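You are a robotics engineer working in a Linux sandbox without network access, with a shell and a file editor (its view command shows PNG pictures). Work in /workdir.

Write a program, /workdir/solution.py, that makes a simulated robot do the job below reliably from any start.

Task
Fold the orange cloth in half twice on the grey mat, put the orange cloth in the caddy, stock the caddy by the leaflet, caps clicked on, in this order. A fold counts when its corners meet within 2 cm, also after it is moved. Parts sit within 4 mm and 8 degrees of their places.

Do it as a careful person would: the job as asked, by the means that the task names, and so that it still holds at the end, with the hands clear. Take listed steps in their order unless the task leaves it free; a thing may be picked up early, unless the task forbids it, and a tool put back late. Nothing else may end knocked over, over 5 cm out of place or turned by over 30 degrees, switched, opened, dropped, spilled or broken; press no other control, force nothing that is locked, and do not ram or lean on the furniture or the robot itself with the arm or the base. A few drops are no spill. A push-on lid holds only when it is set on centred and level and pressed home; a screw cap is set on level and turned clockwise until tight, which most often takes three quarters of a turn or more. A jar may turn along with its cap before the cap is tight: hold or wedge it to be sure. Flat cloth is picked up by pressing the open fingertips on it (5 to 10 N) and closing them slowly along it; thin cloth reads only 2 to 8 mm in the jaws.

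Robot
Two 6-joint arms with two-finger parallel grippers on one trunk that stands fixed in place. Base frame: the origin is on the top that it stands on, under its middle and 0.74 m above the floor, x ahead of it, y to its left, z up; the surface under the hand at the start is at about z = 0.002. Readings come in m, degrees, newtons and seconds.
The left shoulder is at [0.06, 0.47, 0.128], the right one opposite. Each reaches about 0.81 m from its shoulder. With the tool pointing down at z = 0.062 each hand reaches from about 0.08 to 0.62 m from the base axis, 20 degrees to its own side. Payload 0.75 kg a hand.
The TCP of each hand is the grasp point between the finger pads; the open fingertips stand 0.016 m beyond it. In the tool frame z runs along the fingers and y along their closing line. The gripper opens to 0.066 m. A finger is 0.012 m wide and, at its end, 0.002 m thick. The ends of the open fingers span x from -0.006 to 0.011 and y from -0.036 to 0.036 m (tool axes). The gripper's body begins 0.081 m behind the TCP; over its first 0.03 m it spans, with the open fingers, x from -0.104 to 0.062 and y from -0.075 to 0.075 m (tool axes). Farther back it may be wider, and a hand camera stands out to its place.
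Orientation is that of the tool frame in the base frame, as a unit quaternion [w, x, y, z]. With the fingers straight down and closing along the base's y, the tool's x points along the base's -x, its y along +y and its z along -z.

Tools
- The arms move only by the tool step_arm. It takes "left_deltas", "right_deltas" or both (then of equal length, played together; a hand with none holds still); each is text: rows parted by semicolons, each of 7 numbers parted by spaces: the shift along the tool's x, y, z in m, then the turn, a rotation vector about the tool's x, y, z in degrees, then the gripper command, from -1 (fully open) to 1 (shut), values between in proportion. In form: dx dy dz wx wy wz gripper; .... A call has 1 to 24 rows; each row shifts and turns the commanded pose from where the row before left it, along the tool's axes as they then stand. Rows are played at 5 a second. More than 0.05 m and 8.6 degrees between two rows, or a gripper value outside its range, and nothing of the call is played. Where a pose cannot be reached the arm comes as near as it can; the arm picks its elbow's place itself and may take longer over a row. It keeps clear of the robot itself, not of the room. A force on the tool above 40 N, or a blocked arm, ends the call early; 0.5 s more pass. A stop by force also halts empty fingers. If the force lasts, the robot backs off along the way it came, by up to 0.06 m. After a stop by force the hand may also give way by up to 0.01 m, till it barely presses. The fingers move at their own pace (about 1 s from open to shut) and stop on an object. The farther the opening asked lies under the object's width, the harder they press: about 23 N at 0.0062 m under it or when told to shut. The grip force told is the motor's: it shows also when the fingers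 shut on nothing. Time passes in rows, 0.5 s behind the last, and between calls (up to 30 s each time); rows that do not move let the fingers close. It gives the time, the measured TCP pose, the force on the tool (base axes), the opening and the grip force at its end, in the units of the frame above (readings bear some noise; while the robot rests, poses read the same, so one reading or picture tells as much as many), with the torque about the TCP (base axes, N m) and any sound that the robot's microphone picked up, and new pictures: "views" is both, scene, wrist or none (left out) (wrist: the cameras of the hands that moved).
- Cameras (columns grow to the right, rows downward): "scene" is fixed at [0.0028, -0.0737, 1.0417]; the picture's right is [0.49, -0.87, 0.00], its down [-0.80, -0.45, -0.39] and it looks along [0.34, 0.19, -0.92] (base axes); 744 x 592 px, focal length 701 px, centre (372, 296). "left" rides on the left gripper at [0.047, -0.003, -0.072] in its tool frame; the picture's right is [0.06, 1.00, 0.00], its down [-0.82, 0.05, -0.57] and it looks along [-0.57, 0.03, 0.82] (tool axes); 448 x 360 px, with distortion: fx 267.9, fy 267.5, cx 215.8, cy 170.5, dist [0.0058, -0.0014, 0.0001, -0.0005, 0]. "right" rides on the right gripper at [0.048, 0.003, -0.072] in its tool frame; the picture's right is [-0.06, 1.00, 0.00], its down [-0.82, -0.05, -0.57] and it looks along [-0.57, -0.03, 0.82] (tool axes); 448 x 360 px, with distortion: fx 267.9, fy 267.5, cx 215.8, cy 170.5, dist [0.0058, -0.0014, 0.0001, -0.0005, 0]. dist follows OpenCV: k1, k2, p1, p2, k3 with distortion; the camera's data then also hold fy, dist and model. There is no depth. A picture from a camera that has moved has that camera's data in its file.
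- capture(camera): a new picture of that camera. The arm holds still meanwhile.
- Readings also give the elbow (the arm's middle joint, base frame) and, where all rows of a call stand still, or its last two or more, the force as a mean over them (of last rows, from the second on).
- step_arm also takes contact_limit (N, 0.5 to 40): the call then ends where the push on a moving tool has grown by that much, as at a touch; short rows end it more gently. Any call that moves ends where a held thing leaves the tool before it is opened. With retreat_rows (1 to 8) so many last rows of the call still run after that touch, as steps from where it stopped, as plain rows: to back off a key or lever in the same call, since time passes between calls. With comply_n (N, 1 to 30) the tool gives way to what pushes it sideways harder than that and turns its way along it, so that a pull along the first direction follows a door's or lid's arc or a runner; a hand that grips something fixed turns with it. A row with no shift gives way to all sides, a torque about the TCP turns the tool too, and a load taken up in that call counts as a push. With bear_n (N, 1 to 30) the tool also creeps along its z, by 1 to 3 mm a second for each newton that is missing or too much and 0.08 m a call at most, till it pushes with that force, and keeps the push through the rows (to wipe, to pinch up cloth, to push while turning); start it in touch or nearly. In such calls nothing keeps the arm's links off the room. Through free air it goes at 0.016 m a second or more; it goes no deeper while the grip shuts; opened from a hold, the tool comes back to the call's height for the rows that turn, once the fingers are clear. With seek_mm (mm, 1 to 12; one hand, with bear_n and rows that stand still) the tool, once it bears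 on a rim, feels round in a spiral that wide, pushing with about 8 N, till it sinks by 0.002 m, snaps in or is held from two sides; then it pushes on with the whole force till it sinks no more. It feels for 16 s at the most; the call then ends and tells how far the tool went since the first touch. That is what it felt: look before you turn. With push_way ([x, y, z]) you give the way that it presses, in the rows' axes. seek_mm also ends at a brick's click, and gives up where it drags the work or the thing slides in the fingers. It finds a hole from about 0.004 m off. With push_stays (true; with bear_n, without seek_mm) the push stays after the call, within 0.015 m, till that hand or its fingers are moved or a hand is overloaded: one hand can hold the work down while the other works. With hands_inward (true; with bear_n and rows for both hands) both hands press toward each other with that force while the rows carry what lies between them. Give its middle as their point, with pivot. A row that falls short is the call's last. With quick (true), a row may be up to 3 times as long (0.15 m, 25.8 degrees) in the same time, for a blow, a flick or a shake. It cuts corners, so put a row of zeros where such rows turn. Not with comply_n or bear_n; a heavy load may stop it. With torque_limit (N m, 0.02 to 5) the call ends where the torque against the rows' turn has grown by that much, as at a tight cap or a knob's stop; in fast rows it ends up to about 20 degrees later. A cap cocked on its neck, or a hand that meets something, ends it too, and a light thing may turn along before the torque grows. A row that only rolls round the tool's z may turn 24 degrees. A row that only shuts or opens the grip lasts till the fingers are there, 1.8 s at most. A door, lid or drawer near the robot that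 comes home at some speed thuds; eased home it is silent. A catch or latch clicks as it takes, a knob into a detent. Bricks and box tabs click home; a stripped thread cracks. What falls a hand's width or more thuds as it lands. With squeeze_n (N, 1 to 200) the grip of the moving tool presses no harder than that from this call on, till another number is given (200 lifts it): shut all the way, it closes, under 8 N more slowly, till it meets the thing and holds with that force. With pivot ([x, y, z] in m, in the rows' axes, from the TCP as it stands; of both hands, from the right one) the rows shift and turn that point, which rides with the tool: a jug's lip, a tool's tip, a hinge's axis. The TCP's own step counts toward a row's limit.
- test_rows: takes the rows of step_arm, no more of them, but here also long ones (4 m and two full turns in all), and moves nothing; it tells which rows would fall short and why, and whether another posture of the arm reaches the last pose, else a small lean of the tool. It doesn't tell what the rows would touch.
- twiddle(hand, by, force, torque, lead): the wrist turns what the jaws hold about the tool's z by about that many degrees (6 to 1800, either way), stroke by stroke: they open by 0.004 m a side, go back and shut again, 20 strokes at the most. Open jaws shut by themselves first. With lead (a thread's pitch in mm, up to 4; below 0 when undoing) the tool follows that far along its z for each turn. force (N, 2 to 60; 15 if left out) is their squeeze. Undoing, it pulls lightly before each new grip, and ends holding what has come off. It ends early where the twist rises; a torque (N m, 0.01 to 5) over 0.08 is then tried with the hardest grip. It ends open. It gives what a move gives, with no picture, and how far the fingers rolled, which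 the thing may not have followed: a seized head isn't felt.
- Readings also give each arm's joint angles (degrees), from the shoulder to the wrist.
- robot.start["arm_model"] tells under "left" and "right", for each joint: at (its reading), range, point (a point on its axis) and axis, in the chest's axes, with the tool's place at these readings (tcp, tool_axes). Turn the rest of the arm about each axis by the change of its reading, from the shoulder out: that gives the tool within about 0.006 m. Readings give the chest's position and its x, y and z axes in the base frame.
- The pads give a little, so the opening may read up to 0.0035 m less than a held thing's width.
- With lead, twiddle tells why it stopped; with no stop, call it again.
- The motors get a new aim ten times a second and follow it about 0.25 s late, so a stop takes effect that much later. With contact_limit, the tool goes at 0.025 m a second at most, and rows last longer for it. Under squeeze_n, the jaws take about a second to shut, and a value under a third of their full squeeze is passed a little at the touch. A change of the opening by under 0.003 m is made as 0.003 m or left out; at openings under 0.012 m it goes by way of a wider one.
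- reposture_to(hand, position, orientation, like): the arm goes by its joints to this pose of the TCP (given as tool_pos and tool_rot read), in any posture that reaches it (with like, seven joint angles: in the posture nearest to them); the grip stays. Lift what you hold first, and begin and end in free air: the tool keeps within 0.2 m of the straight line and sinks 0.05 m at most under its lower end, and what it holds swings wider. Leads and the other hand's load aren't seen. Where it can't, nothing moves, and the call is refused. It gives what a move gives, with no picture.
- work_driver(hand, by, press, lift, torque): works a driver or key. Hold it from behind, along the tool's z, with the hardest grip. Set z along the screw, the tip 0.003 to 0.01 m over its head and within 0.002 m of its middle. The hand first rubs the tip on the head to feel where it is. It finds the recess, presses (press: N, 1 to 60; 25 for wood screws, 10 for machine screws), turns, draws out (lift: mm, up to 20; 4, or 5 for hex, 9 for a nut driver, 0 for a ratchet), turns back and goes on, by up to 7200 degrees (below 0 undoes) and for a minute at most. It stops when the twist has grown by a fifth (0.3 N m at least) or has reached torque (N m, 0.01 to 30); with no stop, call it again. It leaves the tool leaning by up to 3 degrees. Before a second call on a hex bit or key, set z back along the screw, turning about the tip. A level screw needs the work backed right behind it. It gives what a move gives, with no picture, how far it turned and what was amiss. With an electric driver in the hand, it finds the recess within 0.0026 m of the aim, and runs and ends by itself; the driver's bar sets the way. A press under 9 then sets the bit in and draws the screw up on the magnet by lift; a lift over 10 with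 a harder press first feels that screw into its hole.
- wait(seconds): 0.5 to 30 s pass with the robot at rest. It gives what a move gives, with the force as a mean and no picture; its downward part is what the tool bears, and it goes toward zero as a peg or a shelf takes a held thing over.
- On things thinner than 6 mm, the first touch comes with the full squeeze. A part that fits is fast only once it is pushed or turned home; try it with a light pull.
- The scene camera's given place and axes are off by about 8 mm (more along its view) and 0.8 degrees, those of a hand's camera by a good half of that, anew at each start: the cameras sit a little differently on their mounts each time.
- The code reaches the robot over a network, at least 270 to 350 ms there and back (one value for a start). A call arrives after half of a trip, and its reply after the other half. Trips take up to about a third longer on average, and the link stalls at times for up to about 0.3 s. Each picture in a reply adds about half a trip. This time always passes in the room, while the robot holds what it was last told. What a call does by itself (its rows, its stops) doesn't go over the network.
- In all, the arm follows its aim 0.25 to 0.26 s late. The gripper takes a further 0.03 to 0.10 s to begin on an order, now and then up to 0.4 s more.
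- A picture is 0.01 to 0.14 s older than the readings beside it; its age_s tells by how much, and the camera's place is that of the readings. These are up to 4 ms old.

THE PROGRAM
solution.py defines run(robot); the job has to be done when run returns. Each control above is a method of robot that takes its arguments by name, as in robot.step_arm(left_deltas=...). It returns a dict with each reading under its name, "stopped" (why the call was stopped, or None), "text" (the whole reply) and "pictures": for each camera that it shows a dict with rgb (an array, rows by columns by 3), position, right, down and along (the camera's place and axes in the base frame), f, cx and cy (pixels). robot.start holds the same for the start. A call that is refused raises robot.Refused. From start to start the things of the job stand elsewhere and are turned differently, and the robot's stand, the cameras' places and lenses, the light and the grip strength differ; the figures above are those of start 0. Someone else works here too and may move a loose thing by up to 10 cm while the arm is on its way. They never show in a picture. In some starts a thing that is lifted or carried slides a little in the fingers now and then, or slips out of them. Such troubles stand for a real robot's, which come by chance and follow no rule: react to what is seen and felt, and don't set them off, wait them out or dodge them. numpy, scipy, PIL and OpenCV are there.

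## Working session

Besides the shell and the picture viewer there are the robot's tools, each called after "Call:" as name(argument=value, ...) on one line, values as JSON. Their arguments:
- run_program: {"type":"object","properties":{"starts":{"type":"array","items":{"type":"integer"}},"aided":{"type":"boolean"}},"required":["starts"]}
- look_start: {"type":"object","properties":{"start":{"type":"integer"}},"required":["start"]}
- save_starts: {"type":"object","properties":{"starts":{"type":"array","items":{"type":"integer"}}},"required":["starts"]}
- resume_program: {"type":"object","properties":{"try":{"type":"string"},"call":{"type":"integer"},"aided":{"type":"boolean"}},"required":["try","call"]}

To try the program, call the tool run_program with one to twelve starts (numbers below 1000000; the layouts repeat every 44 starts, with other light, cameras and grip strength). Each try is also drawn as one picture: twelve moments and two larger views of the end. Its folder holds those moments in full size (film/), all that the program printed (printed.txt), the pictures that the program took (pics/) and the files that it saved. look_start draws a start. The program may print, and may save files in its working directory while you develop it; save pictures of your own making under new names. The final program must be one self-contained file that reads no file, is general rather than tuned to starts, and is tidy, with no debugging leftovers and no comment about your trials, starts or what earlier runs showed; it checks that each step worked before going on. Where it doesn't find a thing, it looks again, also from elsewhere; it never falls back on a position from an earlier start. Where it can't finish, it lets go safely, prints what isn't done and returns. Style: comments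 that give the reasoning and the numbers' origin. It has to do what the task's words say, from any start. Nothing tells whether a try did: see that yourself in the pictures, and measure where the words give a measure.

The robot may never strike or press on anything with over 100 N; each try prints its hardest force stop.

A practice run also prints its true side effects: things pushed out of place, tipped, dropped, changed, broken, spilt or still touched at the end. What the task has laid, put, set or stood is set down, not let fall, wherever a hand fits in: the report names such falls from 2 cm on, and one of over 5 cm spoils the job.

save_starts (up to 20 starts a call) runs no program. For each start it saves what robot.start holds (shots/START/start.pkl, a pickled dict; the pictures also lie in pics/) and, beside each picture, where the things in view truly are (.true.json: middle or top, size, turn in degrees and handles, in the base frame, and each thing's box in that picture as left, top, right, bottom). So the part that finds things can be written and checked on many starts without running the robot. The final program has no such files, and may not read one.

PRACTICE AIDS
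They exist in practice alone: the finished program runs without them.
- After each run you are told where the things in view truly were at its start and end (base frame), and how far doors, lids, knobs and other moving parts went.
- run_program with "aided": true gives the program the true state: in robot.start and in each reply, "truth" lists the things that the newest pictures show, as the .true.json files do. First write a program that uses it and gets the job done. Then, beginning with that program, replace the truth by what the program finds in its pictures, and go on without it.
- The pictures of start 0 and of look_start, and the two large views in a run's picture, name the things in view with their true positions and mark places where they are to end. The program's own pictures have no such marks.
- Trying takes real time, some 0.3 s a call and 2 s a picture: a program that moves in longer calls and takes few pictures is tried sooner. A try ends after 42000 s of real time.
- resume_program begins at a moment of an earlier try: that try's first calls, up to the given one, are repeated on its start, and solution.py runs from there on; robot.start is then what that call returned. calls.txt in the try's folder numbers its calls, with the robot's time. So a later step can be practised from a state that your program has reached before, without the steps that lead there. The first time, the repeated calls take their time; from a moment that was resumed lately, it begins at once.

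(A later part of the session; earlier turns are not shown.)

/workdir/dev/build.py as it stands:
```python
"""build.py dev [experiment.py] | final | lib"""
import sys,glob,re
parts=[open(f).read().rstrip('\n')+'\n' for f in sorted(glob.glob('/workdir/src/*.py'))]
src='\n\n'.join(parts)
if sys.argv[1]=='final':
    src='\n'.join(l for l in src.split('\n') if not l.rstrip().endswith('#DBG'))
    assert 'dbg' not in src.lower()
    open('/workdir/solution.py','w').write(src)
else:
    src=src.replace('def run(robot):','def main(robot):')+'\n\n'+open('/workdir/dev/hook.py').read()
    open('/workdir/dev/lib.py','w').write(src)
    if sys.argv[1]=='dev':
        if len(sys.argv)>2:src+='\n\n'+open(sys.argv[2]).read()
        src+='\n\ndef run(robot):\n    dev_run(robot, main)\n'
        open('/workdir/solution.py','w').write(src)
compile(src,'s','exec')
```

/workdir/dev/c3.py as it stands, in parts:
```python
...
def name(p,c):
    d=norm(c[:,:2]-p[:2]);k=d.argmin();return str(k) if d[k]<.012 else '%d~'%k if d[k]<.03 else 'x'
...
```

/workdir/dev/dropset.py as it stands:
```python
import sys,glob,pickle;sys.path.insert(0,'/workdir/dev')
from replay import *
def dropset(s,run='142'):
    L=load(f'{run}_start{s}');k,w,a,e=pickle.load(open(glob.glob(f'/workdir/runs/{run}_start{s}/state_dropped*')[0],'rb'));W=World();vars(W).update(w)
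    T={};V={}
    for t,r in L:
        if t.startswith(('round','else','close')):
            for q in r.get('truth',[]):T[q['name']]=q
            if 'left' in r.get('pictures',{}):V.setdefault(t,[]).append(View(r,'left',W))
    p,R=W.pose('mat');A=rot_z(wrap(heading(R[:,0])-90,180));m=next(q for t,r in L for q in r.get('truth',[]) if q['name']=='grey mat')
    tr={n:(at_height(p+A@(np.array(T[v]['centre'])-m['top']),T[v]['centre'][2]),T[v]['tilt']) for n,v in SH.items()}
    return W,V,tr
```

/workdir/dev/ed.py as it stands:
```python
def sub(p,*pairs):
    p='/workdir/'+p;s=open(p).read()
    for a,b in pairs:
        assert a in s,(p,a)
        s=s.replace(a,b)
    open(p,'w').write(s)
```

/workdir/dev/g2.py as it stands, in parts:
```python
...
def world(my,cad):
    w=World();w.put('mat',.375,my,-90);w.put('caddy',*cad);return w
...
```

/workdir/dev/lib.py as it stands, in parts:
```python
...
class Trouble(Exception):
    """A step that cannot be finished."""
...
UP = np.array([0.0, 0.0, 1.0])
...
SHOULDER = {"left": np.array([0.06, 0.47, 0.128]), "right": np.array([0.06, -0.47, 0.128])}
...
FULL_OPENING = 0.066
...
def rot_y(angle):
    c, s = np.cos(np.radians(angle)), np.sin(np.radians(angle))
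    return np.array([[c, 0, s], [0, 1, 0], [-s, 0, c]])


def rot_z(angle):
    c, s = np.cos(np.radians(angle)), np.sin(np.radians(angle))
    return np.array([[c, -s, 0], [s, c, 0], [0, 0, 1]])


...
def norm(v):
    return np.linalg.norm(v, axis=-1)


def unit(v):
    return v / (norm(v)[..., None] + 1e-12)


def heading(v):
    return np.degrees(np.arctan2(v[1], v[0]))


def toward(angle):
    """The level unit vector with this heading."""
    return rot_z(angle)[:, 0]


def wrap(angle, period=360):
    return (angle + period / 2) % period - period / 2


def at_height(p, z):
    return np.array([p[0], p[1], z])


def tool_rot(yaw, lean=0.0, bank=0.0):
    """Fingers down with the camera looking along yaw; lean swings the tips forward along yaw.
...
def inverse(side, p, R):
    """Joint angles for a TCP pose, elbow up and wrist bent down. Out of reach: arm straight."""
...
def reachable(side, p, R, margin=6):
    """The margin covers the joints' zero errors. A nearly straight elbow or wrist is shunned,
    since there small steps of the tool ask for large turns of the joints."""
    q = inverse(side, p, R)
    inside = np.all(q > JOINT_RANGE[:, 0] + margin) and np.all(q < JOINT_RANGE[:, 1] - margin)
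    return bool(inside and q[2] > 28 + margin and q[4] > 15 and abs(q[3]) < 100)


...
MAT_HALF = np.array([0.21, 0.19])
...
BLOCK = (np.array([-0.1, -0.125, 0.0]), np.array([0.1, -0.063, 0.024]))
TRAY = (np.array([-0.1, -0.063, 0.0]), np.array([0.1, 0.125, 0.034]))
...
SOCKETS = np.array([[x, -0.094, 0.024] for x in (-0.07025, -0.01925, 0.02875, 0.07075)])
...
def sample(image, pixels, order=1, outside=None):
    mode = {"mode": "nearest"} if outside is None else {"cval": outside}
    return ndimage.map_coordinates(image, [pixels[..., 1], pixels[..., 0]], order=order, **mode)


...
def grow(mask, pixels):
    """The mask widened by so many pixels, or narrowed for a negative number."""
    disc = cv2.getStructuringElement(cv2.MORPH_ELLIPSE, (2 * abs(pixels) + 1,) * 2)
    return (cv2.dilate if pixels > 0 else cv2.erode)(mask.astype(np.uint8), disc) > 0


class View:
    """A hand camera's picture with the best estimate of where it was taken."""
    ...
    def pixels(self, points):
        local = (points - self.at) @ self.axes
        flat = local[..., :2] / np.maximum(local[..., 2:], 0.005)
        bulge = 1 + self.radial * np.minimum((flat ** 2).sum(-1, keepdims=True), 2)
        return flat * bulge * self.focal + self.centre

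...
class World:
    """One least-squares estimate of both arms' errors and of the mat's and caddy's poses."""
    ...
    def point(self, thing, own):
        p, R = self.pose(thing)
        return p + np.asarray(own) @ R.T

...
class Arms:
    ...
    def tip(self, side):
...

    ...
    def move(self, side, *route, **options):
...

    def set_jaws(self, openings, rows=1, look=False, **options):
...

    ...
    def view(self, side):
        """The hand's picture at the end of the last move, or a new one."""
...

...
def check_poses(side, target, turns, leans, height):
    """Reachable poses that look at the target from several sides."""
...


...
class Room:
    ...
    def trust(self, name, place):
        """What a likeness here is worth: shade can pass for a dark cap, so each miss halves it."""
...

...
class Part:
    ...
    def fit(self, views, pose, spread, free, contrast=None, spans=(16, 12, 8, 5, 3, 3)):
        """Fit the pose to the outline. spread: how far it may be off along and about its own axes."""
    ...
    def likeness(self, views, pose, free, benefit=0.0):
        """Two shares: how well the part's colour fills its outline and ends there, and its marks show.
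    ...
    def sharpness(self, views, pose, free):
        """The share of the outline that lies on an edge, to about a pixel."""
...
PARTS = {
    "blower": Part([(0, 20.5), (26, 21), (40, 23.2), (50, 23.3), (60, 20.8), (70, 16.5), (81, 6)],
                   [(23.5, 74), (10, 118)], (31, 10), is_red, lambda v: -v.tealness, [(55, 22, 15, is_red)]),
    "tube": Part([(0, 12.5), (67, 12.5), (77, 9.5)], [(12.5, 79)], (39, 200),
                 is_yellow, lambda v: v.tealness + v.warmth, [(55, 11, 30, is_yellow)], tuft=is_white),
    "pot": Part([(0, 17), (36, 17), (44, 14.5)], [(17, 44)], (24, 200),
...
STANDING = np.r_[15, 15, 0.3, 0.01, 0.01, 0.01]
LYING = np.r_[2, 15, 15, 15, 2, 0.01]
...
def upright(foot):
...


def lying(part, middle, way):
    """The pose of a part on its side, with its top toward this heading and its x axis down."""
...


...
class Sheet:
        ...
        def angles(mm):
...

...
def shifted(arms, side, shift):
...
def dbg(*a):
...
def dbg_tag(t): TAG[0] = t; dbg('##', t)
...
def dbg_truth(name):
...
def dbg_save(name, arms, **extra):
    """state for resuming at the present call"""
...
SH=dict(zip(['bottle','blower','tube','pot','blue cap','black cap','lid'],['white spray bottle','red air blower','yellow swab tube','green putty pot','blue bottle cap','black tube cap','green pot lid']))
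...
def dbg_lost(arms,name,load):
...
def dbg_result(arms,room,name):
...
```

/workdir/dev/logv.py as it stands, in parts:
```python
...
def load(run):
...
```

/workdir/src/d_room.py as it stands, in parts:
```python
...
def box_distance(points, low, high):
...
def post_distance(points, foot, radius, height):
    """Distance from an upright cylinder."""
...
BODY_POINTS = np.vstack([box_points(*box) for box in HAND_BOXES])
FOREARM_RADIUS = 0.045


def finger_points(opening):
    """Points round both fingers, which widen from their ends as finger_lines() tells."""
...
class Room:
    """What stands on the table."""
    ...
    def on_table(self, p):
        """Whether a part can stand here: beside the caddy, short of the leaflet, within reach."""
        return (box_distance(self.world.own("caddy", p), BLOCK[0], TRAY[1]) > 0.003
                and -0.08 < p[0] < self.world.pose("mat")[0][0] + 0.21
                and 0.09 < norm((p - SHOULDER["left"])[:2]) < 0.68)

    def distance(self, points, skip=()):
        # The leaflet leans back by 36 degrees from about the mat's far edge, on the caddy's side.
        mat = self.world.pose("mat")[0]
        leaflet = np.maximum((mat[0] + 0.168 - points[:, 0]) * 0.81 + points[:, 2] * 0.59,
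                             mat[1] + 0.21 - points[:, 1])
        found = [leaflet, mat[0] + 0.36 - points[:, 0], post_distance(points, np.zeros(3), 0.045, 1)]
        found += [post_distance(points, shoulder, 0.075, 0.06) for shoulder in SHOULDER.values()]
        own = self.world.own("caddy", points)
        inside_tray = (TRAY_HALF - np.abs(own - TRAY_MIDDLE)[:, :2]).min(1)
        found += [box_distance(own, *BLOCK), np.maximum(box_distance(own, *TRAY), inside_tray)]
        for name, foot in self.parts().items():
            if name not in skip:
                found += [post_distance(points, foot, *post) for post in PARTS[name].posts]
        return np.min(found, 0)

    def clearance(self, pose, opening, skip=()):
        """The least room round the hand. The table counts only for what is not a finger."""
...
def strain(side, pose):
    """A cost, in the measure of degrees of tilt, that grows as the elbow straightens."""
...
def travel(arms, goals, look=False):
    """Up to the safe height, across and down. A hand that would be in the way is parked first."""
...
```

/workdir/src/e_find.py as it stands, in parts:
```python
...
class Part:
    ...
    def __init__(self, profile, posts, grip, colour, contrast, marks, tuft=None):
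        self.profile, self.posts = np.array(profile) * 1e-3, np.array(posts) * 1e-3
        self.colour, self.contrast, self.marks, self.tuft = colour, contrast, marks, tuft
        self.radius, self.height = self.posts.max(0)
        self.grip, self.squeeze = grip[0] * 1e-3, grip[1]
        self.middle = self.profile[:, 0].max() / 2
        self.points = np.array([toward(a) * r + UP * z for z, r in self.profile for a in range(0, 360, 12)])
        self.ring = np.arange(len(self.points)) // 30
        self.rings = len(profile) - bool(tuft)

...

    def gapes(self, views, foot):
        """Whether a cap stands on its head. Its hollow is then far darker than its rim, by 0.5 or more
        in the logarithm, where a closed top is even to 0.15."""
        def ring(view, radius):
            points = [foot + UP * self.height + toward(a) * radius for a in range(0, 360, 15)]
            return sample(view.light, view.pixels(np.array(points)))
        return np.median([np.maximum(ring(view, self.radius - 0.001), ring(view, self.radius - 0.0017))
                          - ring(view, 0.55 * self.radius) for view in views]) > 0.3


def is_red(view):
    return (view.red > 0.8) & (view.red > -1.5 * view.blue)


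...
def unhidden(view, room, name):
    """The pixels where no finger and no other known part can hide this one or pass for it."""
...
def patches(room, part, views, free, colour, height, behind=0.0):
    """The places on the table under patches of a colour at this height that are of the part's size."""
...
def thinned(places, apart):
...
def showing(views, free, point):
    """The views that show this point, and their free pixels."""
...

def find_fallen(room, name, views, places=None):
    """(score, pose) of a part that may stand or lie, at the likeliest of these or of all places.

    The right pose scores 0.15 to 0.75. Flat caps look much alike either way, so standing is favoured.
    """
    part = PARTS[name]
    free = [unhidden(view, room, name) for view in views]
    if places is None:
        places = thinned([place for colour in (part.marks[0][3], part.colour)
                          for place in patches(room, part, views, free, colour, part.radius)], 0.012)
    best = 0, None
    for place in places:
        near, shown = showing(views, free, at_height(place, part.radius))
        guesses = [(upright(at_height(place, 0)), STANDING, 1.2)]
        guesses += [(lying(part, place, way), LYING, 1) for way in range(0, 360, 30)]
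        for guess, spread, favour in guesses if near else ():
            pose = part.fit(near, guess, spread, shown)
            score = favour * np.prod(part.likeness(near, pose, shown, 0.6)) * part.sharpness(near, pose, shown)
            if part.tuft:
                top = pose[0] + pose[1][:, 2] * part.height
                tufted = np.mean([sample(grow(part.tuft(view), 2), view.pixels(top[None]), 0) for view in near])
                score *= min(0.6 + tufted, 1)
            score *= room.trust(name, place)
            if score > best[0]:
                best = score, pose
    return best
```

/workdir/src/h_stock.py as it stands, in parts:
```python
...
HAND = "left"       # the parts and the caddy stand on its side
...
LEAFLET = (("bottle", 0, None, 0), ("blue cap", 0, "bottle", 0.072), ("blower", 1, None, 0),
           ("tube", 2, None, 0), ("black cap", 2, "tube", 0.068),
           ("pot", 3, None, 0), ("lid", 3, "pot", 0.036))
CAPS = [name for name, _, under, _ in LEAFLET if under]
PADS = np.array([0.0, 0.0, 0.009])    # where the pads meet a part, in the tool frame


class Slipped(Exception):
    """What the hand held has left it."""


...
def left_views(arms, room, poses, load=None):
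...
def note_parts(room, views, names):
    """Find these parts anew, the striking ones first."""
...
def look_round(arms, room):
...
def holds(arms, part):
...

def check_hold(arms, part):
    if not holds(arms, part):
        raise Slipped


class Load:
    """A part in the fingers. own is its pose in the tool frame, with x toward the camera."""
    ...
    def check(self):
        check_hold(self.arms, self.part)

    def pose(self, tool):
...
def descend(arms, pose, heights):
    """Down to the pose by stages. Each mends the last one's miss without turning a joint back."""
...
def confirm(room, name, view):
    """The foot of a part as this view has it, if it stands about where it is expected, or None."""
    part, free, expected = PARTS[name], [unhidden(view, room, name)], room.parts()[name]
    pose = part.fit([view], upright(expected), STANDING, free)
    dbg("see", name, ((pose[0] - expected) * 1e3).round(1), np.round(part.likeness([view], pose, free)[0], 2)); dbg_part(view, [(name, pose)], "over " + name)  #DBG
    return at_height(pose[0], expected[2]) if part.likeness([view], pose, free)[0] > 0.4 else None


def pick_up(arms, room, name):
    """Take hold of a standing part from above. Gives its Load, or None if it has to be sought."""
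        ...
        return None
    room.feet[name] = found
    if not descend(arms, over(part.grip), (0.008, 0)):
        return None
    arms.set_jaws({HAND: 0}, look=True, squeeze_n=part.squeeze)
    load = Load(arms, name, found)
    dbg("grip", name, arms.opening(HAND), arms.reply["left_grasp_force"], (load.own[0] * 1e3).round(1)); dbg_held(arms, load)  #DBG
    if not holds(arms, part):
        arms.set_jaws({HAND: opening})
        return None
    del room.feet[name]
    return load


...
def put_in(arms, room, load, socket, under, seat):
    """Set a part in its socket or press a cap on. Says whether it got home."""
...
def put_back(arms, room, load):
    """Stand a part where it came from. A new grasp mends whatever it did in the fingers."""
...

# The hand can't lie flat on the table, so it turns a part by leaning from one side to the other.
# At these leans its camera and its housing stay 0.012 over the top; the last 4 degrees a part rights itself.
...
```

View /workdir/dev/v/a.png

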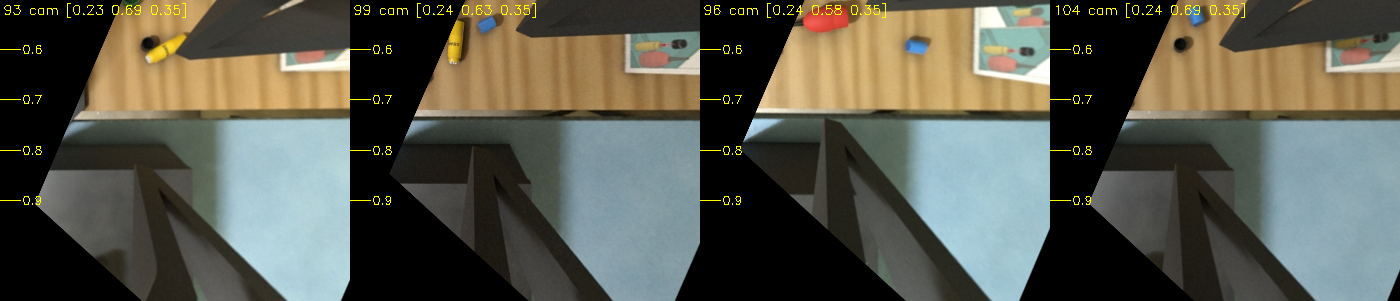

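```bash
cd /workdir && grep -A7 -m1 "^stand blower" runs/143_start96/dbg.txt | sed -E "s/ +/ /g" | cut -c1-260; grep -A5 -m1 "^stand bottle" runs/143_start99/dbg.txt | sed -E "s/ +/ /g" | cut -c1-200; cat > dev/capset.py <<'E'
from dropset import *
out=[]
for run,ss in(('143',(88,93,96,99)),('142',(88,91,93,96,99,104))):
  for s in ss:
    L=load(f'{run}_start{s}');k,w,a,e=pickle.load(open(glob.glob(f'/workdir/runs/{run}_start{s}/state_survey*')[0],'rb'));W=World();vars(W).update(w)
    p,R=W.pose('mat');A=rot_z(wrap(heading(R[:,0])-90,180));m=next(q for t,r in L for q in r.get('truth',[]) if q['name']=='grey mat');G={}
    for t,r in L[25:]:
        if 'left' not in r.get('pictures',{}) or r['left_opening']<.06:continue
        P=r['pictures']['left']
        for q in r.get('truth',[]):
            for n in('black cap','lid','blue cap'):
                if q['name']==SH[n] and q['centre'][2]<.02 and q['centre'][1]<m['top'][1]+.7:
                    c=at_height(p+A@(np.array(q['centre'])-m['top']),q['centre'][2])
                    if abs(r['left_tool_pos'][2]-.16)<.025 and unit(c-P['position'])@P['along']>.985:G.setdefault((n,q['tilt'],*q['centre']),(c,[]))[1].append({k:v for k,v in r.items() if k!='truth'})
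    for k,(c,reps) in G.items():
        if len(reps)>=2:out.append((run,s,k[0],k[1],c,w,reps[:4]))
pickle.dump(out,open('capset.pkl','wb'));print(len(out))
E
cd dev; python capset.py; cat > t28.py <<'E'
from dropset import *
from multiprocessing import Pool
S=pickle.load(open('capset.pkl','rb'))
def one(i):
    run,s,n,t,c,w,reps=S[i];W=World();vars(W).update(w);views=[View(r,'left',W) for r in reps];part=PARTS[n];free=[v.free for v in views];o=''
    for con in ([part.contrast] if n!='black cap' else [part.contrast,lambda v:-np.maximum(v.light,v.table_light-1.2),lambda v:-2*v.warmth,lambda v:-v.warmth-.5*np.maximum(v.light,v.table_light-1.3)]):
        keep=part.contrast;part.contrast=con;res=[]
        for way in [None,*range(0,360,30)]:
            pose=part.fit(views,upright(at_height(c,0)),STANDING,free) if way is None else part.fit(views,lying(part,c,way),LYING,free)
            res.append((part.likeness(views,pose,free,.6)[0]*part.sharpness(views,pose,free),pose))
        part.contrast=keep;l=max(res[1:],key=lambda r:r[0]);o+=' | %.2f %.2f h%3d'%(res[0][0],l[0],heading(l[1][1][:,2])%180)
    foot=res[0][1][0]
    ring=lambda v,r:sample(v.light,v.pixels(np.array([foot+UP*part.height+toward(a)*r for a in range(0,360,15)])))
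    g=np.median([np.maximum(ring(v,part.radius-.001),ring(v,part.radius-.0017))-ring(v,.55*part.radius) for v in views]);d=np.median([ring(v,.4*part.radius)-v.table_light for v in views])
    return '%-9s t%3d %s/%d v%d'%(n,t,run,s,len(views))+o+' gap %.2f dark %.2f'%(g,d)
with Pool(2) as p:print('\n'.join(sorted(p.map(one,range(len(S))))))
E
python t28.py
```

```text
stand blower 2 80 -30 48 [0.25 0.56 0. ] 135
183 507 l n14 [0.1808 0.4585 0.0947] e [-1.5 -4.3 30.3 -0.2 0.4 -0.1] F [-0.1, -0.4, 3.0] op 0.0606 0.1 ["left hand out of reach, approached as far as the arm can: row 14 (row 14: the arm would meet the robot's body; short by 0.029 m and 0.0 degrees)"]
184 508 l n17 [0.1807 0.4584 0.0946] e [-1.6 -4.3 75.2 -0.2 0.4 -0.1] F [0.1, -0.6, 2.8] op 0.0606 0.2 {'contact_limit': 20} ["left hand out of reach, approached as far as the arm can: row 1 (row 1: the arm would meet the robot's body; short by 0.005 m and 0.0
185 509 l n4 [0.1806 0.4583 0.0945] e [-1.7 -4.4 75.1 -0.2 0.4 -0.1] F [0.5, -0.3, 1.8] op 0.0606 0.1 ["left hand out of reach, approached as far as the arm can: row 1 (row 1: the arm would meet the robot's body; short by 0.026 m and 0.0 degrees)"]
186 514 l n1 [0.1807 0.4581 0.0934] e [ 0.1 -0.2 -1.1 -0.2 0.1 0.2] F [1.0, 1.1, 1.0] op 0.0 25.6 {'squeeze_n': 10} 
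## LOST blower pick None
{'name': 'red air blower', 'centre': [0.185, 0.445, 0.023], 'size': [0.047, 0.047, 0.118], 'yaw': -9.0, 'tilt': 90, 'foot_top_z': [-0.008, 0.055]}
188 519 l n19 [0.3251 0.4214 0.2556] e [ 0.5 1.4 0.8 0.3 -0.4 0.2] F [-4.0, 0.5, -2.6] op 0.0658 0.1 
stand bottle 2 -43 -30 48 [0.29 0.52 0. ] 135
 60 217 l n24 [0.1701 0.3491 0.1761] e [-0.3 -1.5 -1.2 -0.3 0.2 -0.1] F [-2.8, 2.5, -2.7] op 0.0436 0.1 
 61 219 l n5 [0.1712 0.3488 0.0583] e [ 0.8 -1.8 1.5 -0.1 0. 0.1] F [2.1, -0.3, 3.2] op 0.0436 0.1 
 62 222 l n11 [0.1712 0.3499 0.0112] e [ 0.8 -0.8 -0.6 0.1 -0.2 -0.1] F [1.0, -0.6, 2.8] op 0.0436 0.1 {'contact_limit': 20} 
 63 223 l n1 [0.171 0.35 0.0112] e [-0.2 0.1 -0.1 -0.1 0.3 -0.2] F [2.8, -3.4, 7.6] op 0.0295 32.9 {'squeeze_n': 200} 
 64 229 l n24 [0.2354 0.4426 0.172 ] e [-2.2 -0.1 -2.1 -0.2 0.3 -0.2] F [3.2, -0.7, 2.5] op 0.0295 32.6 Traceback (most recent call last):
  File "/workdir/dev/capset.py", line 8, in <module>
    if 'left' not in r.get('pictures',{}) or r['left_opening']<.06:continue
                                             ~^^^^^^^^^^^^^^^^
KeyError: 'left_opening'
Traceback (most recent call last):
  File "/workdir/dev/t28.py", line 3, in <module>
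    S=pickle.load(open('capset.pkl','rb'))
                  ~~~~^^^^^^^^^^^^^^^^^^^
FileNotFoundError: [Errno 2] No such file or directory: 'capset.pkl'
```

```bash
cd /workdir/dev; sed -i "s/r\['left_opening'\]<.06/r.get('left_opening',0)<.06/" capset.py; python capset.py; python t28.py
```

```text
50
black cap t  0 142/91 v3 | 0.34 0.34 h 57 | 0.38 0.31 h 59 | 0.20 0.26 h176 | 0.34 0.29 h 22 gap 0.03 dark -1.27
black cap t  0 143/88 v2 | 0.27 0.30 h157 | 0.29 0.26 h157 | 0.13 0.14 h165 | 0.20 0.20 h152 gap -0.01 dark -0.71
black cap t 90 143/88 v3 | 0.19 0.48 h140 | 0.21 0.56 h139 | 0.16 0.25 h 55 | 0.22 0.43 h138 gap 0.07 dark -1.04
black cap t 90 143/88 v3 | 0.23 0.45 h165 | 0.23 0.52 h164 | 0.14 0.19 h 68 | 0.22 0.35 h 76 gap 0.10 dark -1.07
black cap t 90 143/88 v3 | 0.24 0.46 h169 | 0.25 0.53 h169 | 0.14 0.21 h  0 | 0.26 0.38 h174 gap 0.08 dark -1.03
black cap t 90 143/88 v3 | 0.24 0.47 h166 | 0.25 0.55 h167 | 0.14 0.20 h 70 | 0.24 0.42 h172 gap 0.09 dark -1.04
black cap t 90 143/88 v3 | 0.25 0.48 h169 | 0.24 0.56 h169 | 0.14 0.22 h  1 | 0.26 0.40 h174 gap 0.10 dark -1.02
black cap t 90 143/93 v4 | 0.14 0.25 h 43 | 0.14 0.28 h 43 | 0.10 0.14 h 34 | 0.12 0.21 h 39 gap 0.05 dark -0.84
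black cap t 90 143/93 v4 | 0.14 0.27 h 57 | 0.13 0.29 h 59 | 0.09 0.15 h 45 | 0.12 0.22 h 55 gap 0.07 dark -0.84
black cap t 90 143/96 v2 | 0.17 0.37 h 83 | 0.17 0.40 h 83 | 0.14 0.26 h 74 | 0.17 0.34 h 78 gap 0.06 dark -1.00
black cap t 90 143/96 v2 | 0.18 0.35 h 82 | 0.19 0.37 h 82 | 0.13 0.25 h 75 | 0.17 0.31 h 78 gap 0.04 dark -1.00
black cap t 90 143/96 v2 | 0.23 0.38 h 13 | 0.21 0.40 h 12 | 0.18 0.24 h  7 | 0.23 0.35 h 16 gap 0.10 dark -1.05
black cap t 90 143/96 v2 | 0.45 0.55 h 99 | 0.46 0.67 h  9 | 0.19 0.38 h 84 | 0.33 0.51 h 86 gap 0.25 dark -1.01
black cap t 90 143/96 v4 | 0.19 0.33 h  8 | 0.18 0.36 h 95 | 0.17 0.23 h  7 | 0.22 0.34 h  9 gap 0.08 dark -1.02
black cap t 90 143/99 v4 | 0.16 0.35 h 57 | 0.17 0.41 h 52 | 0.10 0.17 h146 | 0.15 0.28 h 48 gap 0.00 dark -0.95
black cap t 90 143/99 v4 | 0.17 0.36 h 63 | 0.19 0.43 h 62 | 0.12 0.20 h 77 | 0.15 0.26 h 67 gap 0.02 dark -1.02
black cap t180 142/104 v3 | 0.27 0.40 h 83 | 0.44 0.43 h 41 | 0.17 0.25 h118 | 0.36 0.39 h  3 gap 1.55 dark -2.30
black cap t180 142/88 v3 | 0.21 0.37 h 63 | 0.31 0.42 h 53 | 0.16 0.24 h116 | 0.28 0.34 h  6 gap 1.28 dark -2.35
black cap t180 142/93 v4 | 0.22 0.32 h159 | 0.32 0.36 h 55 | 0.20 0.27 h128 | 0.30 0.36 h130 gap 1.40 dark -2.37
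black cap t180 142/99 v4 | 0.16 0.23 h172 | 0.25 0.23 h177 | 0.18 0.17 h175 | 0.19 0.21 h 13 gap 0.99 dark -2.25
black cap t180 143/93 v4 | 0.19 0.36 h 31 | 0.41 0.43 h 39 | 0.21 0.24 h148 | 0.33 0.38 h  2 gap 1.58 dark -2.52
black cap t180 143/96 v2 | 0.22 0.41 h 41 | 0.49 0.45 h157 | 0.18 0.26 h  0 | 0.33 0.43 h113 gap 1.29 dark -2.22
black cap t180 143/96 v2 | 0.25 0.41 h 43 | 0.47 0.44 h156 | 0.15 0.25 h 82 | 0.32 0.41 h 86 gap 1.31 dark -2.25
black cap t180 143/96 v2 | 0.25 0.43 h 51 | 0.50 0.45 h162 | 0.19 0.29 h 62 | 0.32 0.40 h153 gap 1.37 dark -2.29
blue cap  t  0 142/88 v3 | 0.29 0.17 h 81 gap -0.01 dark 0.02
blue cap  t  0 142/91 v2 | 0.48 0.18 h169 gap -0.01 dark -0.01
blue cap  t  0 143/96 v3 | 0.59 0.18 h153 gap -0.01 dark -0.06
blue cap  t  0 143/99 v2 | 0.61 0.24 h147 gap -0.02 dark -0.08
blue cap  t 90 142/104 v4 | 0.33 0.68 h 69 gap -0.03 dark -0.24
blue cap  t 90 142/93 v3 | 0.22 0.60 h 91 gap -0.05 dark -0.23
blue cap  t 90 142/96 v3 | 0.18 0.79 h  8 gap -0.02 dark -0.08
blue cap  t 90 142/99 v3 | 0.17 0.82 h151 gap -0.01 dark 0.00
blue cap  t 90 143/93 v3 | 0.24 0.53 h 59 gap -0.00 dark -0.43
blue cap  t 90 143/96 v3 | 0.22 0.62 h128 gap -0.03 dark -0.22
blue cap  t180 143/88 v4 | 0.32 0.18 h145 gap 1.18 dark -1.82
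blue cap  t180 143/96 v3 | 0.57 0.17 h 75 gap 1.32 dark -1.70
blue cap  t180 143/99 v2 | 0.53 0.26 h143 gap 1.06 dark -1.81
lid       t  0 142/88 v3 | 0.44 0.29 h 28 gap -0.02 dark -0.68
lid       t  0 142/91 v4 | 0.51 0.39 h 89 gap -0.00 dark -0.62
lid       t  0 143/88 v4 | 0.45 0.25 h 41 gap 0.01 dark -0.72
lid       t  0 143/93 v4 | 0.54 0.27 h 79 gap 0.03 dark -0.68
lid       t  0 143/96 v4 | 0.48 0.22 h 23 gap 0.04 dark -0.52
lid       t  0 143/99 v4 | 0.46 0.23 h 48 gap 0.01 dark -0.52
lid       t180 142/104 v3 | 0.42 0.34 h 28 gap 0.70 dark -1.21
lid       t180 142/93 v4 | 0.38 0.35 h  8 gap 0.62 dark -1.14
lid       t180 142/96 v3 | 0.43 0.32 h 42 gap 0.53 dark -0.97
lid       t180 142/99 v3 | 0.42 0.32 h 39 gap 0.47 dark -0.98
lid       t180 143/88 v4 | 0.38 0.25 h 79 gap 0.71 dark -1.43
lid       t180 143/96 v4 | 0.36 0.29 h 57 gap 0.67 dark -1.11
lid       t180 143/99 v4 | 0.36 0.22 h 50 gap 0.36 dark -1.03
```

```bash
cd /workdir && python - <<'E'
import sys;sys.path.insert(0,'dev')
from ed import sub
s=open('src/e_find.py').read()
i=s.index('    def gapes(self');j=s.index('def is_red')
s=s[:i]+'''    def tufted(self, views, pose):
        """The share of the views that show the tuft at the top."""
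        top = (pose[0] + pose[1][:, 2] * self.height)[None]
        return np.mean([sample(grow(self.tuft(view), 2), view.pixels(top), 0) for view in views])

    def on_head(self, views, foot):
        """Whether it stands upside down. A cap's hollow is then darker than its rim by 0.35 or more
        in the logarithm, where a closed top or a side is even to 0.25."""
        def ring(view, radius):
            points = [foot + UP * self.height + toward(a) * radius for a in range(0, 360, 15)]
            return sample(view.light, view.pixels(np.array(points)))

        return self.is_cap and np.median([np.maximum(ring(view, self.radius - 0.001), ring(view, self.radius - 0.0017))
                                          - ring(view, 0.55 * self.radius) for view in views]) > 0.3


'''+s[j:]
i=s.index('def find_fallen')
s=s[:i]+'''def find_fallen(room, name, views, near, places=None):
    """(score, pose) of a part that may stand, lie or stand on its head, at the likeliest of these places.

    The right pose scores 0.2 to 0.8. A dropped part stays within about 0.2 m of where it fell.
    """
    part = PARTS[name]
    free = [unhidden(view, room, name) for view in views]
    if places is None:
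        places = thinned([place for colour in (part.marks[0][3], part.colour)
                          for place in patches(room, part, views, free, colour, part.radius)], 0.012)
    rated = [(0, None)]
    for place in places:
        own, shown = showing(views, free, at_height(place, part.radius))
        if not own:
            continue

        def score(pose):
            fill, marks = part.likeness(own, pose, shown, 0.6)
            # A cap is all of one colour, so its mark tells nothing about the way it lies.
            marks = 1 if part.is_cap else marks * min(0.6 + part.tufted(own, pose), 1) if part.tuft else marks
            return fill * marks * part.sharpness(own, pose, shown) * np.exp(-(norm(place - near) / 0.35) ** 2)

        foot, axes = pose = part.fit(own, upright(at_height(place, 0)), STANDING, shown)
        if part.on_head(own, foot):     # the hollow's edges draw the fit off the outline
            rated.append((1.8 * score(pose), (foot + UP * part.height, axes @ rot_y(180))))
            continue
        rated.append((1.2 * score(pose), pose))     # a squat part's outline is much the same either way
        poses = [part.fit(own, lying(part, place, way), LYING, shown) for way in range(0, 360, 30)]
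        rated += [(score(pose), pose) for pose in poses]
    return max(rated, key=lambda choice: choice[0])
'''
open('src/e_find.py','w').write(s)
sub('src/e_find.py',
('''        self.middle = self.profile[:, 0].max() / 2
''','''        self.middle, self.is_cap = self.profile[:, 0].max() / 2, len(profile) == 2
'''))
sub('src/d_room.py',
('''        """Whether a part can stand here: beside the caddy, short of the leaflet, within reach."""
        return (box_distance(self.world.own("caddy", p), BLOCK[0], TRAY[1]) > 0.003
                and -0.08 < p[0] < self.world.pose("mat")[0][0] + 0.21
                and 0.09 < norm((p - SHOULDER["left"])[:2]) < 0.68)
''','''        """Whether a part can stand here: on the bench, beside the caddy, short of the leaflet, within reach."""
        mat = self.world.pose("mat")[0]
        return (box_distance(self.world.own("caddy", p), BLOCK[0], TRAY[1]) > 0.003
                and -0.08 < p[0] < mat[0] + 0.21 and p[1] < mat[1] + BENCH_END
                and 0.09 < norm((p - SHOULDER["left"])[:2]) < 0.68 and norm(p[:2]) > 0.055)
'''),
('''        found = [leaflet, mat[0] + 0.36 - points[:, 0], post_distance(points, np.zeros(3), 0.045, 1)]
''','''        # Past the bench's end lies another workplace, with things up to 0.15 high.
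        neighbour = np.maximum(mat[1] + BENCH_END + 0.04 - points[:, 1], points[:, 2] - 0.155)
        found = [leaflet, neighbour, mat[0] + 0.36 - points[:, 0], post_distance(points, np.zeros(3), 0.045, 1)]
'''),
('''FOREARM_RADIUS = 0.045
''','''FOREARM_RADIUS = 0.045
BENCH_END = 0.72    # to the left of the mat's middle, in pictures
'''))
s=open('src/h_stock.py').read()
i=s.index("# The hand can't lie flat on the table")
s=s[:i]+'''# The hand can't lie flat on the table, so it turns a part by leaning from one side to the other. At these
# leans its camera and its housing stay 0.012 over the top; by the last 4 degrees a part rights itself.
LEANS = (48, -38)
HINGE = np.array([0.002, 0.0, 0.011])     # the point between the pads that it leans about


def hinged(point, yaw, lean):
    R = tool_rot(yaw, lean)
    return point - R @ HINGE, R


def turning_place(room, near):
    """A spot on the bare top, and a yaw, where there is room to lean both ways with a part."""
    hand = np.vstack([BODY_POINTS[::3], finger_points(FULL_OPENING)[::9]])

    def cost(choice):
        spot, yaw = choice
        poses = [hinged(spot + UP * 0.01, yaw, lean) for lean in np.linspace(*LEANS, 5)]
        leaps = np.abs(np.diff([inverse(HAND, *pose) for pose in poses], axis=0))
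        if leaps.max() > 45 or not all(reachable(HAND, *pose, margin=12) for pose in poses):
            return np.inf
        clear = min(room.distance(p + hand @ R.T).min() for p, R in poses)
        if clear < 0.012:
            return np.inf
        return 0.1 * norm(spot - near) - min(clear, 0.04) - min(room.distance(spot[None])[0], 0.09)

    spots = [np.array([x, y, 0]) for x in np.arange(0.05, 0.52, 0.04) for y in np.arange(0, 0.6, 0.04)]
    spots = [spot for spot in spots if room.on_table(spot) and room.on_table(spot + [0, 0.07, 0])
             and room.distance(spot[None])[0] > 0.04
             and (np.abs(room.world.own("mat", spot)[:2]) - MAT_HALF).max() > 0.04]
    choice = min(itertools.product(spots, range(0, 360, 45)), key=cost, default=None)
    if choice is None or cost(choice) == np.inf:
        raise Trouble("there is no room to stand a fallen part up")
    return choice


def stand_up(arms, room, name, pose):
    """Stand up a part that lies on its side or stands on its head. Gives the spot where it then is."""
    part, axis = PARTS[name], pose[1][:, 2]
    loose = min(2 * part.radius + 0.014, FULL_OPENING)
    on_end, on_side = max(part.middle, 0.009), part.radius      # heights of the grip
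    if axis[2] < -0.7:
        heights, yaws = (on_end, on_side, on_end), range(0, 360, 15)
    else:
        heights, yaws = (on_side, on_end), (heading(-axis), heading(axis))
    middle = at_height(pose[0] + axis * on_end, heights[0])

    def cost(angles):
        return (abs(angles[1]) / 2 + max(strain(HAND, hinged(middle + UP * h, *angles)) for h in (0, 0.05))
                + 3000 * max(0, 0.01 - room.clearance(hinged(middle, *angles), loose)))

    yaw, lean = min(itertools.product(yaws, range(-30, 31, 10)), key=cost)
    if cost((yaw, lean)) > 150:
        raise Trouble(f"the {name} has fallen where the hand can't take it")
    # Swinging the tips forward raises the end that points ahead.
    first, last = LEANS[::-1] if toward(yaw) @ axis > 0.5 else LEANS
    spot, spot_yaw = turning_place(room, at_height(middle, 0))
    dbg("stand", name, len(heights), int(yaw), lean, first, spot, spot_yaw)  #DBG

    def at(height, lean):
        return hinged(spot + UP * height, spot_yaw, lean)

    def expect(done):
        if not done:
            arms.set_jaws({HAND: loose}, rows=2)
            raise Mishap

    def grip():
        expect(arms.set_jaws({HAND: 0}, squeeze_n=part.squeeze) and holds(arms, part))

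    def set_down(height, lean):
        expect(descend(arms, at(height + 0.002, lean), (0.008, 0)) and holds(arms, part))
        arms.set_jaws({HAND: loose}, rows=4)

    arms.jaws[HAND] = loose
    expect(travel(arms, {HAND: hinged(middle + UP * 0.045, yaw, lean)}))
    expect(arms.move(HAND, hinged(middle, yaw, lean), step=0.005, rest=1, contact_limit=20))
    grip()
    expect(travel(arms, {HAND: at(heights[0] + 0.03, lean)}))
    set_down(heights[0], lean)
    for before, after in itertools.pairwise(heights):
        # The loosened fingers keep it from rolling away while they go round it.
        expect(arms.move(HAND, *(at(before + 0.001, angle) for angle in np.linspace(lean, first, 9)[1:]), rest=1))
        grip()
        clear = np.hypot(on_end, on_side) + 0.012
        expect(arms.move(HAND, *(at(clear, angle) for angle in np.linspace(first, last, 9)), step=0.012))
        set_down(after, last)
        lean = last
    arms.move(HAND, shifted(arms, HAND, UP * (part.height - on_end + 0.03)), step=0.012)
    return spot


def look_closely(arms, room, place, turn):
    """Views from up to four sides, with the fingertips over all that is tall."""
    arms.jaws[HAND] = FULL_OPENING
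    poses = check_poses(HAND, place + UP * 0.015, turn + np.array([-135, -45, 45, 135]), (-10,) * 4, 0.18)
    return left_views(arms, room, poses or check_poses(HAND, place, (-20, 20), (15, 15), 0.18))


def recover(arms, room, name, views, near, turn):
    """Find a part that may have fallen near this place, and leave it standing on its foot."""
    part = PARTS[name]
    room.feet.pop(name, None)
    pose = find_fallen(room, name, views, near)[1]
    place = pose and at_height(pose[0] + pose[1][:, 2] * part.middle, 0)
    for _ in range(3 if pose else 0):      # which end of a lying cap is open shows only once it stands
        score, pose = find_fallen(room, name, look_closely(arms, room, place, turn), place, [place])
        dbg("fallen", name, place, round(score, 2), pose and pose[1][:, 2], dbg_truth(SH[name]))  #DBG
        if score < 0.15:
            break
        if pose[1][2, 2] > 0.7:
            room.feet[name] = at_height(pose[0], 0)
            return
        place, views = stand_up(arms, room, name, pose), []
    note_parts(room, views, [name])


def stock(arms, room, name, place):
    dbg_tag(name); dbg_save("pre" + name.replace(" ", ""), arms, feet=room.feet, stocked=room.stocked)  #DBG
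    near = room.world.point("caddy", SOCKETS[0])
    for attempt in range(6):
        load = None
        try:
            if attempt or name not in room.feet:
                views = look_round(arms, room)
            if attempt:
                recover(arms, room, name, views, at_height(near, 0), 30 * (attempt % 3 - 1))
            if name not in room.feet:
                continue
            load = pick_up(arms, room, name)
            if load and put_in(arms, room, load, *place):
                dbg_result(arms, room, name)  #DBG
                return
            if load:
                put_back(arms, room, load)
        except Mishap:
            pass
        except Trouble:
            if load:
                put_back(arms, room, load)
            raise
        near = arms.tip(HAND)
        dbg_lost(arms, name, load)  #DBG
    raise Trouble(f"the {name} is not in its place")
'''
s=s.replace('class Slipped(Exception):\n    """What the hand held has left it."""','class Mishap(Exception):\n    """The hand has lost its part or has met something."""').replace('raise Slipped','raise Mishap')
s=s.replace('CAPS = [name for name, _, under, _ in LEAFLET if under]\n','')
open('src/h_stock.py','w').write(s)
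sub('src/h_stock.py',
('''def check_hold(arms, part):
    if not holds(arms, part):
        raise Mishap


''',''),
('''        check_hold(self.arms, self.part)
''','''        if not holds(self.arms, self.part):
            raise Mishap
'''),
('''    return at_height(pose[0], expected[2]) if part.likeness([view], pose, free)[0] > 0.4 else None
''','''    if part.likeness([view], pose, free)[0] > 0.4:
        return at_height(pose[0], expected[2])
    room.misses.append((name, expected))
    return None
'''),
('''        arms.set_jaws({HAND: opening})
        return None''','''        arms.set_jaws({HAND: opening})
        room.misses.append((name, found))
        return None'''))
E
sed -i 's/raise Slipped/raise Mishap/' dev/x52.py; python dev/build.py lib; cd dev; cat > t29.py <<'E'
from dropset import *
from multiprocessing import Pool
S=pickle.load(open('capset.pkl','rb'))
def one(i):
    run,s,n,t,c,w,reps=S[i];W=World();vars(W).update(w);views=[View(r,'left',W) for r in reps];c=at_height(c,0)+[.003,.003,0]
    sc,pose=find_fallen(Room(W),n,views,c,[c]);got=int(np.degrees(np.arccos(pose[1][2,2].clip(-1,1))))
    return n,t,abs(got-t)<30,round(float(sc),2)
with Pool(2) as p:R=p.map(one,range(len(S)))
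for k in sorted({r[:2] for r in R}):print(k,[r[3] if r[2] else 'X%.2f'%r[3] for r in R if r[:2]==k])
def two(s):
    W,V,tr=dropset(s);out=[]
    for n,part in PARTS.items():
        room=Room(W);room.feet={m:at_height(c,0) for m,(c,t) in tr.items() if m!=n and t in(0,180)};c,t=tr[n]
        f=lambda r:'none' if r[1] is None else '%.2f t%3d d%3d'%(r[0],np.degrees(np.arccos(r[1][1][2,2].clip(-1,1))),norm((r[1][0]+r[1][1][:,2]*part.height/2-c)[:2])*1e3)
        a=find_fallen(room,n,V['round'],at_height(c,0)+[.07,.07,0]);pl=at_height(a[1][0]+a[1][1][:,2]*part.middle,0)
        b=find_fallen(room,n,V.get('close '+n,[]),pl,[pl]);out.append('%-9s %3d t%3d | %s | %s'%(n,s,t,f(a),f(b)))
    return out
with Pool(2) as p:
    L=sorted(sum(p.map(two,(88,91,93,96,99,104)),[]));print('\n'.join(a+'     '+b for a,b in zip(L[:21],L[21:])))
E
python t29.py
```

```text
('black cap', 0) [0.32, 0.4]
('black cap', 90) [0.49, 0.45, 0.48, 0.47, 0.48, 0.25, 0.27, 'X0.80', 0.35, 0.38, 0.34, 0.37, 0.37, 0.34]
('black cap', 180) [0.36, 0.42, 0.44, 0.46, 0.39, 0.42, 0.29, 0.5]
('blue cap', 0) [0.71, 0.73, 0.34, 0.58]
('blue cap', 90) [0.53, 0.62, 0.6, 0.79, 0.82, 0.68]
('blue cap', 180) [0.58, 1.02, 0.96]
('lid', 0) [0.54, 0.64, 0.58, 0.55, 0.52, 0.62]
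('lid', 180) [0.68, 0.66, 0.66, 0.67, 0.76, 0.77, 0.76]
black cap  88 t180 | 0.48 t179 d  4 | 0.31 t179 d  4     bottle     96 t 90 | 0.20 t 88 d  3 | 0.43 t 89 d  3
black cap  91 t  0 | 0.68 t  0 d  2 | 0.41 t  0 d  3     bottle     99 t  0 | 0.37 t  0 d  4 | 0.34 t  0 d  3
black cap  93 t180 | 0.34 t179 d  2 | 0.42 t179 d  3     bottle    104 t 90 | 0.43 t 89 d  3 | 0.59 t 89 d  2
black cap  96 t 88 | 0.42 t 86 d  1 | 0.58 t 91 d  1     lid        88 t  0 | 0.62 t  0 d  4 | 0.57 t  0 d  3
black cap  99 t180 | 0.69 t179 d  5 | 0.65 t179 d  4     lid        91 t  0 | 0.68 t  0 d  2 | 0.58 t  0 d  3
black cap 104 t180 | 0.37 t179 d  2 | 0.47 t179 d  3     lid        93 t180 | 0.91 t179 d  2 | 0.77 t179 d  1
blower     88 t 64 | 0.57 t 81 d  2 | none     lid        96 t180 | 0.22 t 84 d198 | 0.46 t  0 d197
blower     91 t 90 | 0.74 t 88 d  1 | 0.76 t 87 d  2     lid        99 t180 | 0.43 t179 d  0 | 0.76 t179 d  0
blower     93 t  0 | 0.58 t  0 d  4 | 0.66 t  0 d  2     lid       104 t180 | 0.65 t179 d  2 | 0.76 t179 d  1
blower     96 t 90 | 0.73 t 90 d  3 | 0.74 t 88 d  4     pot        88 t 90 | 0.39 t 90 d  2 | 0.59 t 88 d  3
blower     99 t 90 | 0.71 t 89 d  1 | 0.73 t 88 d  1     pot        91 t  0 | 0.45 t 87 d 10 | 0.49 t  0 d  2
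blower    104 t  0 | 0.61 t  0 d  2 | 0.64 t  0 d  2     pot        93 t 90 | 0.45 t 90 d  5 | 0.60 t 88 d  1
blue cap   88 t  0 | 0.60 t  0 d  3 | 0.38 t  0 d  3     pot        96 t 90 | 0.36 t 87 d  1 | 0.36 t 90 d  2
blue cap   91 t  0 | 0.71 t  0 d  2 | 0.61 t  0 d  3     pot        99 t  0 | 0.61 t  0 d  3 | 0.54 t  0 d  2
blue cap   93 t 90 | 0.69 t 89 d  2 | 0.61 t 89 d  3     pot       104 t  0 | 0.52 t  0 d  6 | 0.55 t  0 d  2
blue cap   96 t 90 | 0.73 t 89 d  4 | 0.80 t 90 d  3     tube       88 t 90 | 0.61 t 87 d  5 | 0.60 t 88 d  3
blue cap   99 t 90 | 0.71 t 90 d  2 | 0.82 t 86 d  2     tube       91 t 90 | 0.45 t 87 d  3 | 0.54 t 89 d  1
blue cap  104 t 90 | 0.61 t 88 d  2 | 0.66 t 90 d  3     tube       93 t 90 | 0.56 t 86 d  3 | 0.54 t 89 d  4
bottle     88 t 90 | 0.06 t 88 d 13 | 0.01 t  0 d 12     tube       96 t 90 | 0.22 t 87 d  2 | 0.40 t 87 d  3
bottle     91 t  0 | 0.40 t  0 d  4 | 0.52 t  0 d  3     tube       99 t 90 | 0.37 t 89 d  2 | 0.48 t 88 d  3
bottle     93 t 90 | 0.54 t 91 d  2 | 0.51 t 90 d  2     tube      104 t 90 | 0.38 t 90 d  2 | 0.51 t 88 d  4
```

```bash
cd /workdir && python - <<'E'
import sys;sys.path.insert(0,'dev')
from ed import sub
sub('src/e_find.py',
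('''            return fill * marks * part.sharpness(own, pose, shown) * np.exp(-(norm(place - near) / 0.35) ** 2)
''','''            return fill * marks * part.sharpness(own, pose, shown) * prior
'''),
('''        if not own:
            continue

''','''        if not own:
            continue
        prior = room.trust(name, place) * np.exp(-(norm(place - near) / 0.35) ** 2)

'''))
sub('src/h_stock.py',
("if score < 0.15:","if score < 0.15 * room.trust(name, place):"),
('''    near = room.world.point("caddy", SOCKETS[0])
''','''    near, may_have_fallen = room.world.point("caddy", SOCKETS[0]), False
'''),
('''            if attempt:
                recover(''','''            if may_have_fallen or attempt > 1:
                recover('''),
('''        near = arms.tip(HAND)
''','''        near, may_have_fallen = arms.tip(HAND), bool(load)
'''))
E
python dev/build.py dev dev/x52.py
```

```text
(no output)
```

Call:
run_program(starts=[93,104], aided=true)

```text
start 93: the program ran to its end; ended at 1791 s after 570 calls; force stops 0; side effects: none; picture: runs/144_start93/film.png
truly, at the start (base frame, m): orange cloth middle [0.409, -0.186, 0.019], its own corners [[0.304, -0.223, 0.003], [0.385, -0.245, 0.003], [0.477, -0.261, 0.003], [0.405, -0.045, 0.004]], 36% lying open; grey mat top [0.375, -0.195, 0.002], turned -90.0 degrees; caddy top [0.446, 0.15, 0.004], turned -90.0 degrees; white spray bottle middle [0.244, 0.242, 0.048], turned 36.0 degrees; red air blower middle [0.126, 0.255, 0.059], turned 9.0 degrees; yellow swab tube middle [0.368, 0.372, 0.039], turned 106.0 degrees; green putty pot middle [0.124, -0.021, 0.022], turned -134.0 degrees; blue bottle cap middle [0.388, 0.309, 0.015], turned 91.0 degrees; black tube cap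 middle [0.239, 0.339, 0.009], turned 135.0 degrees; green pot lid middle [0.335, 0.313, 0.008], turned 176.0 degrees; teal cleaning caddy middle [0.415, 0.15, 0.017], turned -90.0 degrees; leaflet middle [0.644, 0.235, 0.133], turned -90.0 degrees
truly, at the end (base frame, m): orange cloth middle [0.409, -0.186, 0.019], its own corners [[0.304, -0.223, 0.003], [0.385, -0.245, 0.003], [0.477, -0.261, 0.003], [0.405, -0.045, 0.004]], 36% lying open; grey mat top [0.375, -0.195, 0.002], turned -90.0 degrees; caddy top [0.446, 0.15, 0.004], turned -90.0 degrees; white spray bottle middle [0.321, 0.219, 0.052], turned 28.0 degrees; red air blower middle [0.32, 0.17, 0.063], turned 12.0 degrees; yellow swab tube middle [0.321, 0.12, 0.043], turned 78.0 degrees; green putty pot middle [0.32, 0.079, 0.026], turned -173.0 degrees; blue bottle cap middle [0.321, 0.219, 0.091], turned 164.0 degrees; green pot lid middle [0.32, 0.079, 0.048], turned -70.0 degrees; yellow data lead middle [0.33, -0.503, 0.002]; red data lead middle [0.233, -0.503, 0.002]; yellow data plug middle [0.306, -0.595, 0.004], turned 90.0 degrees; red data plug middle [0.257, -0.595, 0.004], turned 90.0 degrees; blue data lead middle [0.427, -0.503, 0.002]; yellow data plug middle [0.354, -0.595, 0.004], turned 90.0 degrees; red data plug middle [0.209, -0.595, 0.004], turned 90.0 degrees
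the black cap is not in its place

start 104: the program ran to its end; ended at 1001 s after 337 calls; force stops 0; side effects: none; picture: runs/144_start104/film.png
truly, at the start (base frame, m): orange cloth middle [0.408, -0.164, 0.02], its own corners [[0.301, -0.169, 0.004], [0.377, -0.2, 0.003], [0.516, -0.221, 0.005], [0.405, -0.029, 0.004]], 39% lying open; grey mat top [0.375, -0.195, 0.002], turned -90.0 degrees; caddy top [0.446, 0.15, 0.004], turned -90.0 degrees; white spray bottle middle [0.178, 0.119, 0.048], turned -115.0 degrees; red air blower middle [0.194, 0.211, 0.059], turned 159.0 degrees; yellow swab tube middle [0.373, 0.363, 0.039], turned 39.0 degrees; green putty pot middle [0.124, -0.024, 0.022], turned -55.0 degrees; blue bottle cap middle [0.482, 0.393, 0.015], turned 54.0 degrees; black tube cap middle [0.297, 0.325, 0.009], turned -130.0 degrees; green pot lid middle [0.182, 0.293, 0.008], turned -73.0 degrees; teal cleaning caddy middle [0.415, 0.15, 0.017], turned -90.0 degrees; leaflet middle [0.644, 0.235, 0.133], turned -90.0 degrees
truly, at the end (base frame, m): orange cloth middle [0.408, -0.164, 0.02], its own corners [[0.301, -0.169, 0.004], [0.377, -0.2, 0.003], [0.516, -0.221, 0.005], [0.405, -0.029, 0.004]], 39% lying open; grey mat top [0.375, -0.195, 0.002], turned -90.0 degrees; yellow swab tube middle [0.32, 0.123, 0.043], turned -153.0 degrees; green putty pot middle [0.322, 0.08, 0.026], turned -44.0 degrees; blue bottle cap middle [0.469, 0.268, 0.012], turned -180.0 degrees; black tube cap middle [0.146, 0.395, 0.013], turned 49.0 degrees; green pot lid middle [0.322, 0.08, 0.048], turned -61.0 degrees; yellow data lead middle [0.33, -0.503, 0.002]; red data lead middle [0.233, -0.503, 0.002]; yellow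 data plug middle [0.306, -0.595, 0.004], turned 90.0 degrees; red data plug middle [0.257, -0.595, 0.004], turned 90.0 degrees; blue data lead middle [0.427, -0.503, 0.002]; yellow data plug middle [0.354, -0.595, 0.004], turned 90.0 degrees; red data plug middle [0.209, -0.595, 0.004], turned 90.0 degrees; blue data plug middle [0.403, -0.595, 0.004], turned 90.0 degrees; teal cleaning caddy middle [0.415, 0.15, 0.017], turned -90.0 degrees
there is no room to stand a fallen part up
the black cap is not in its place
```

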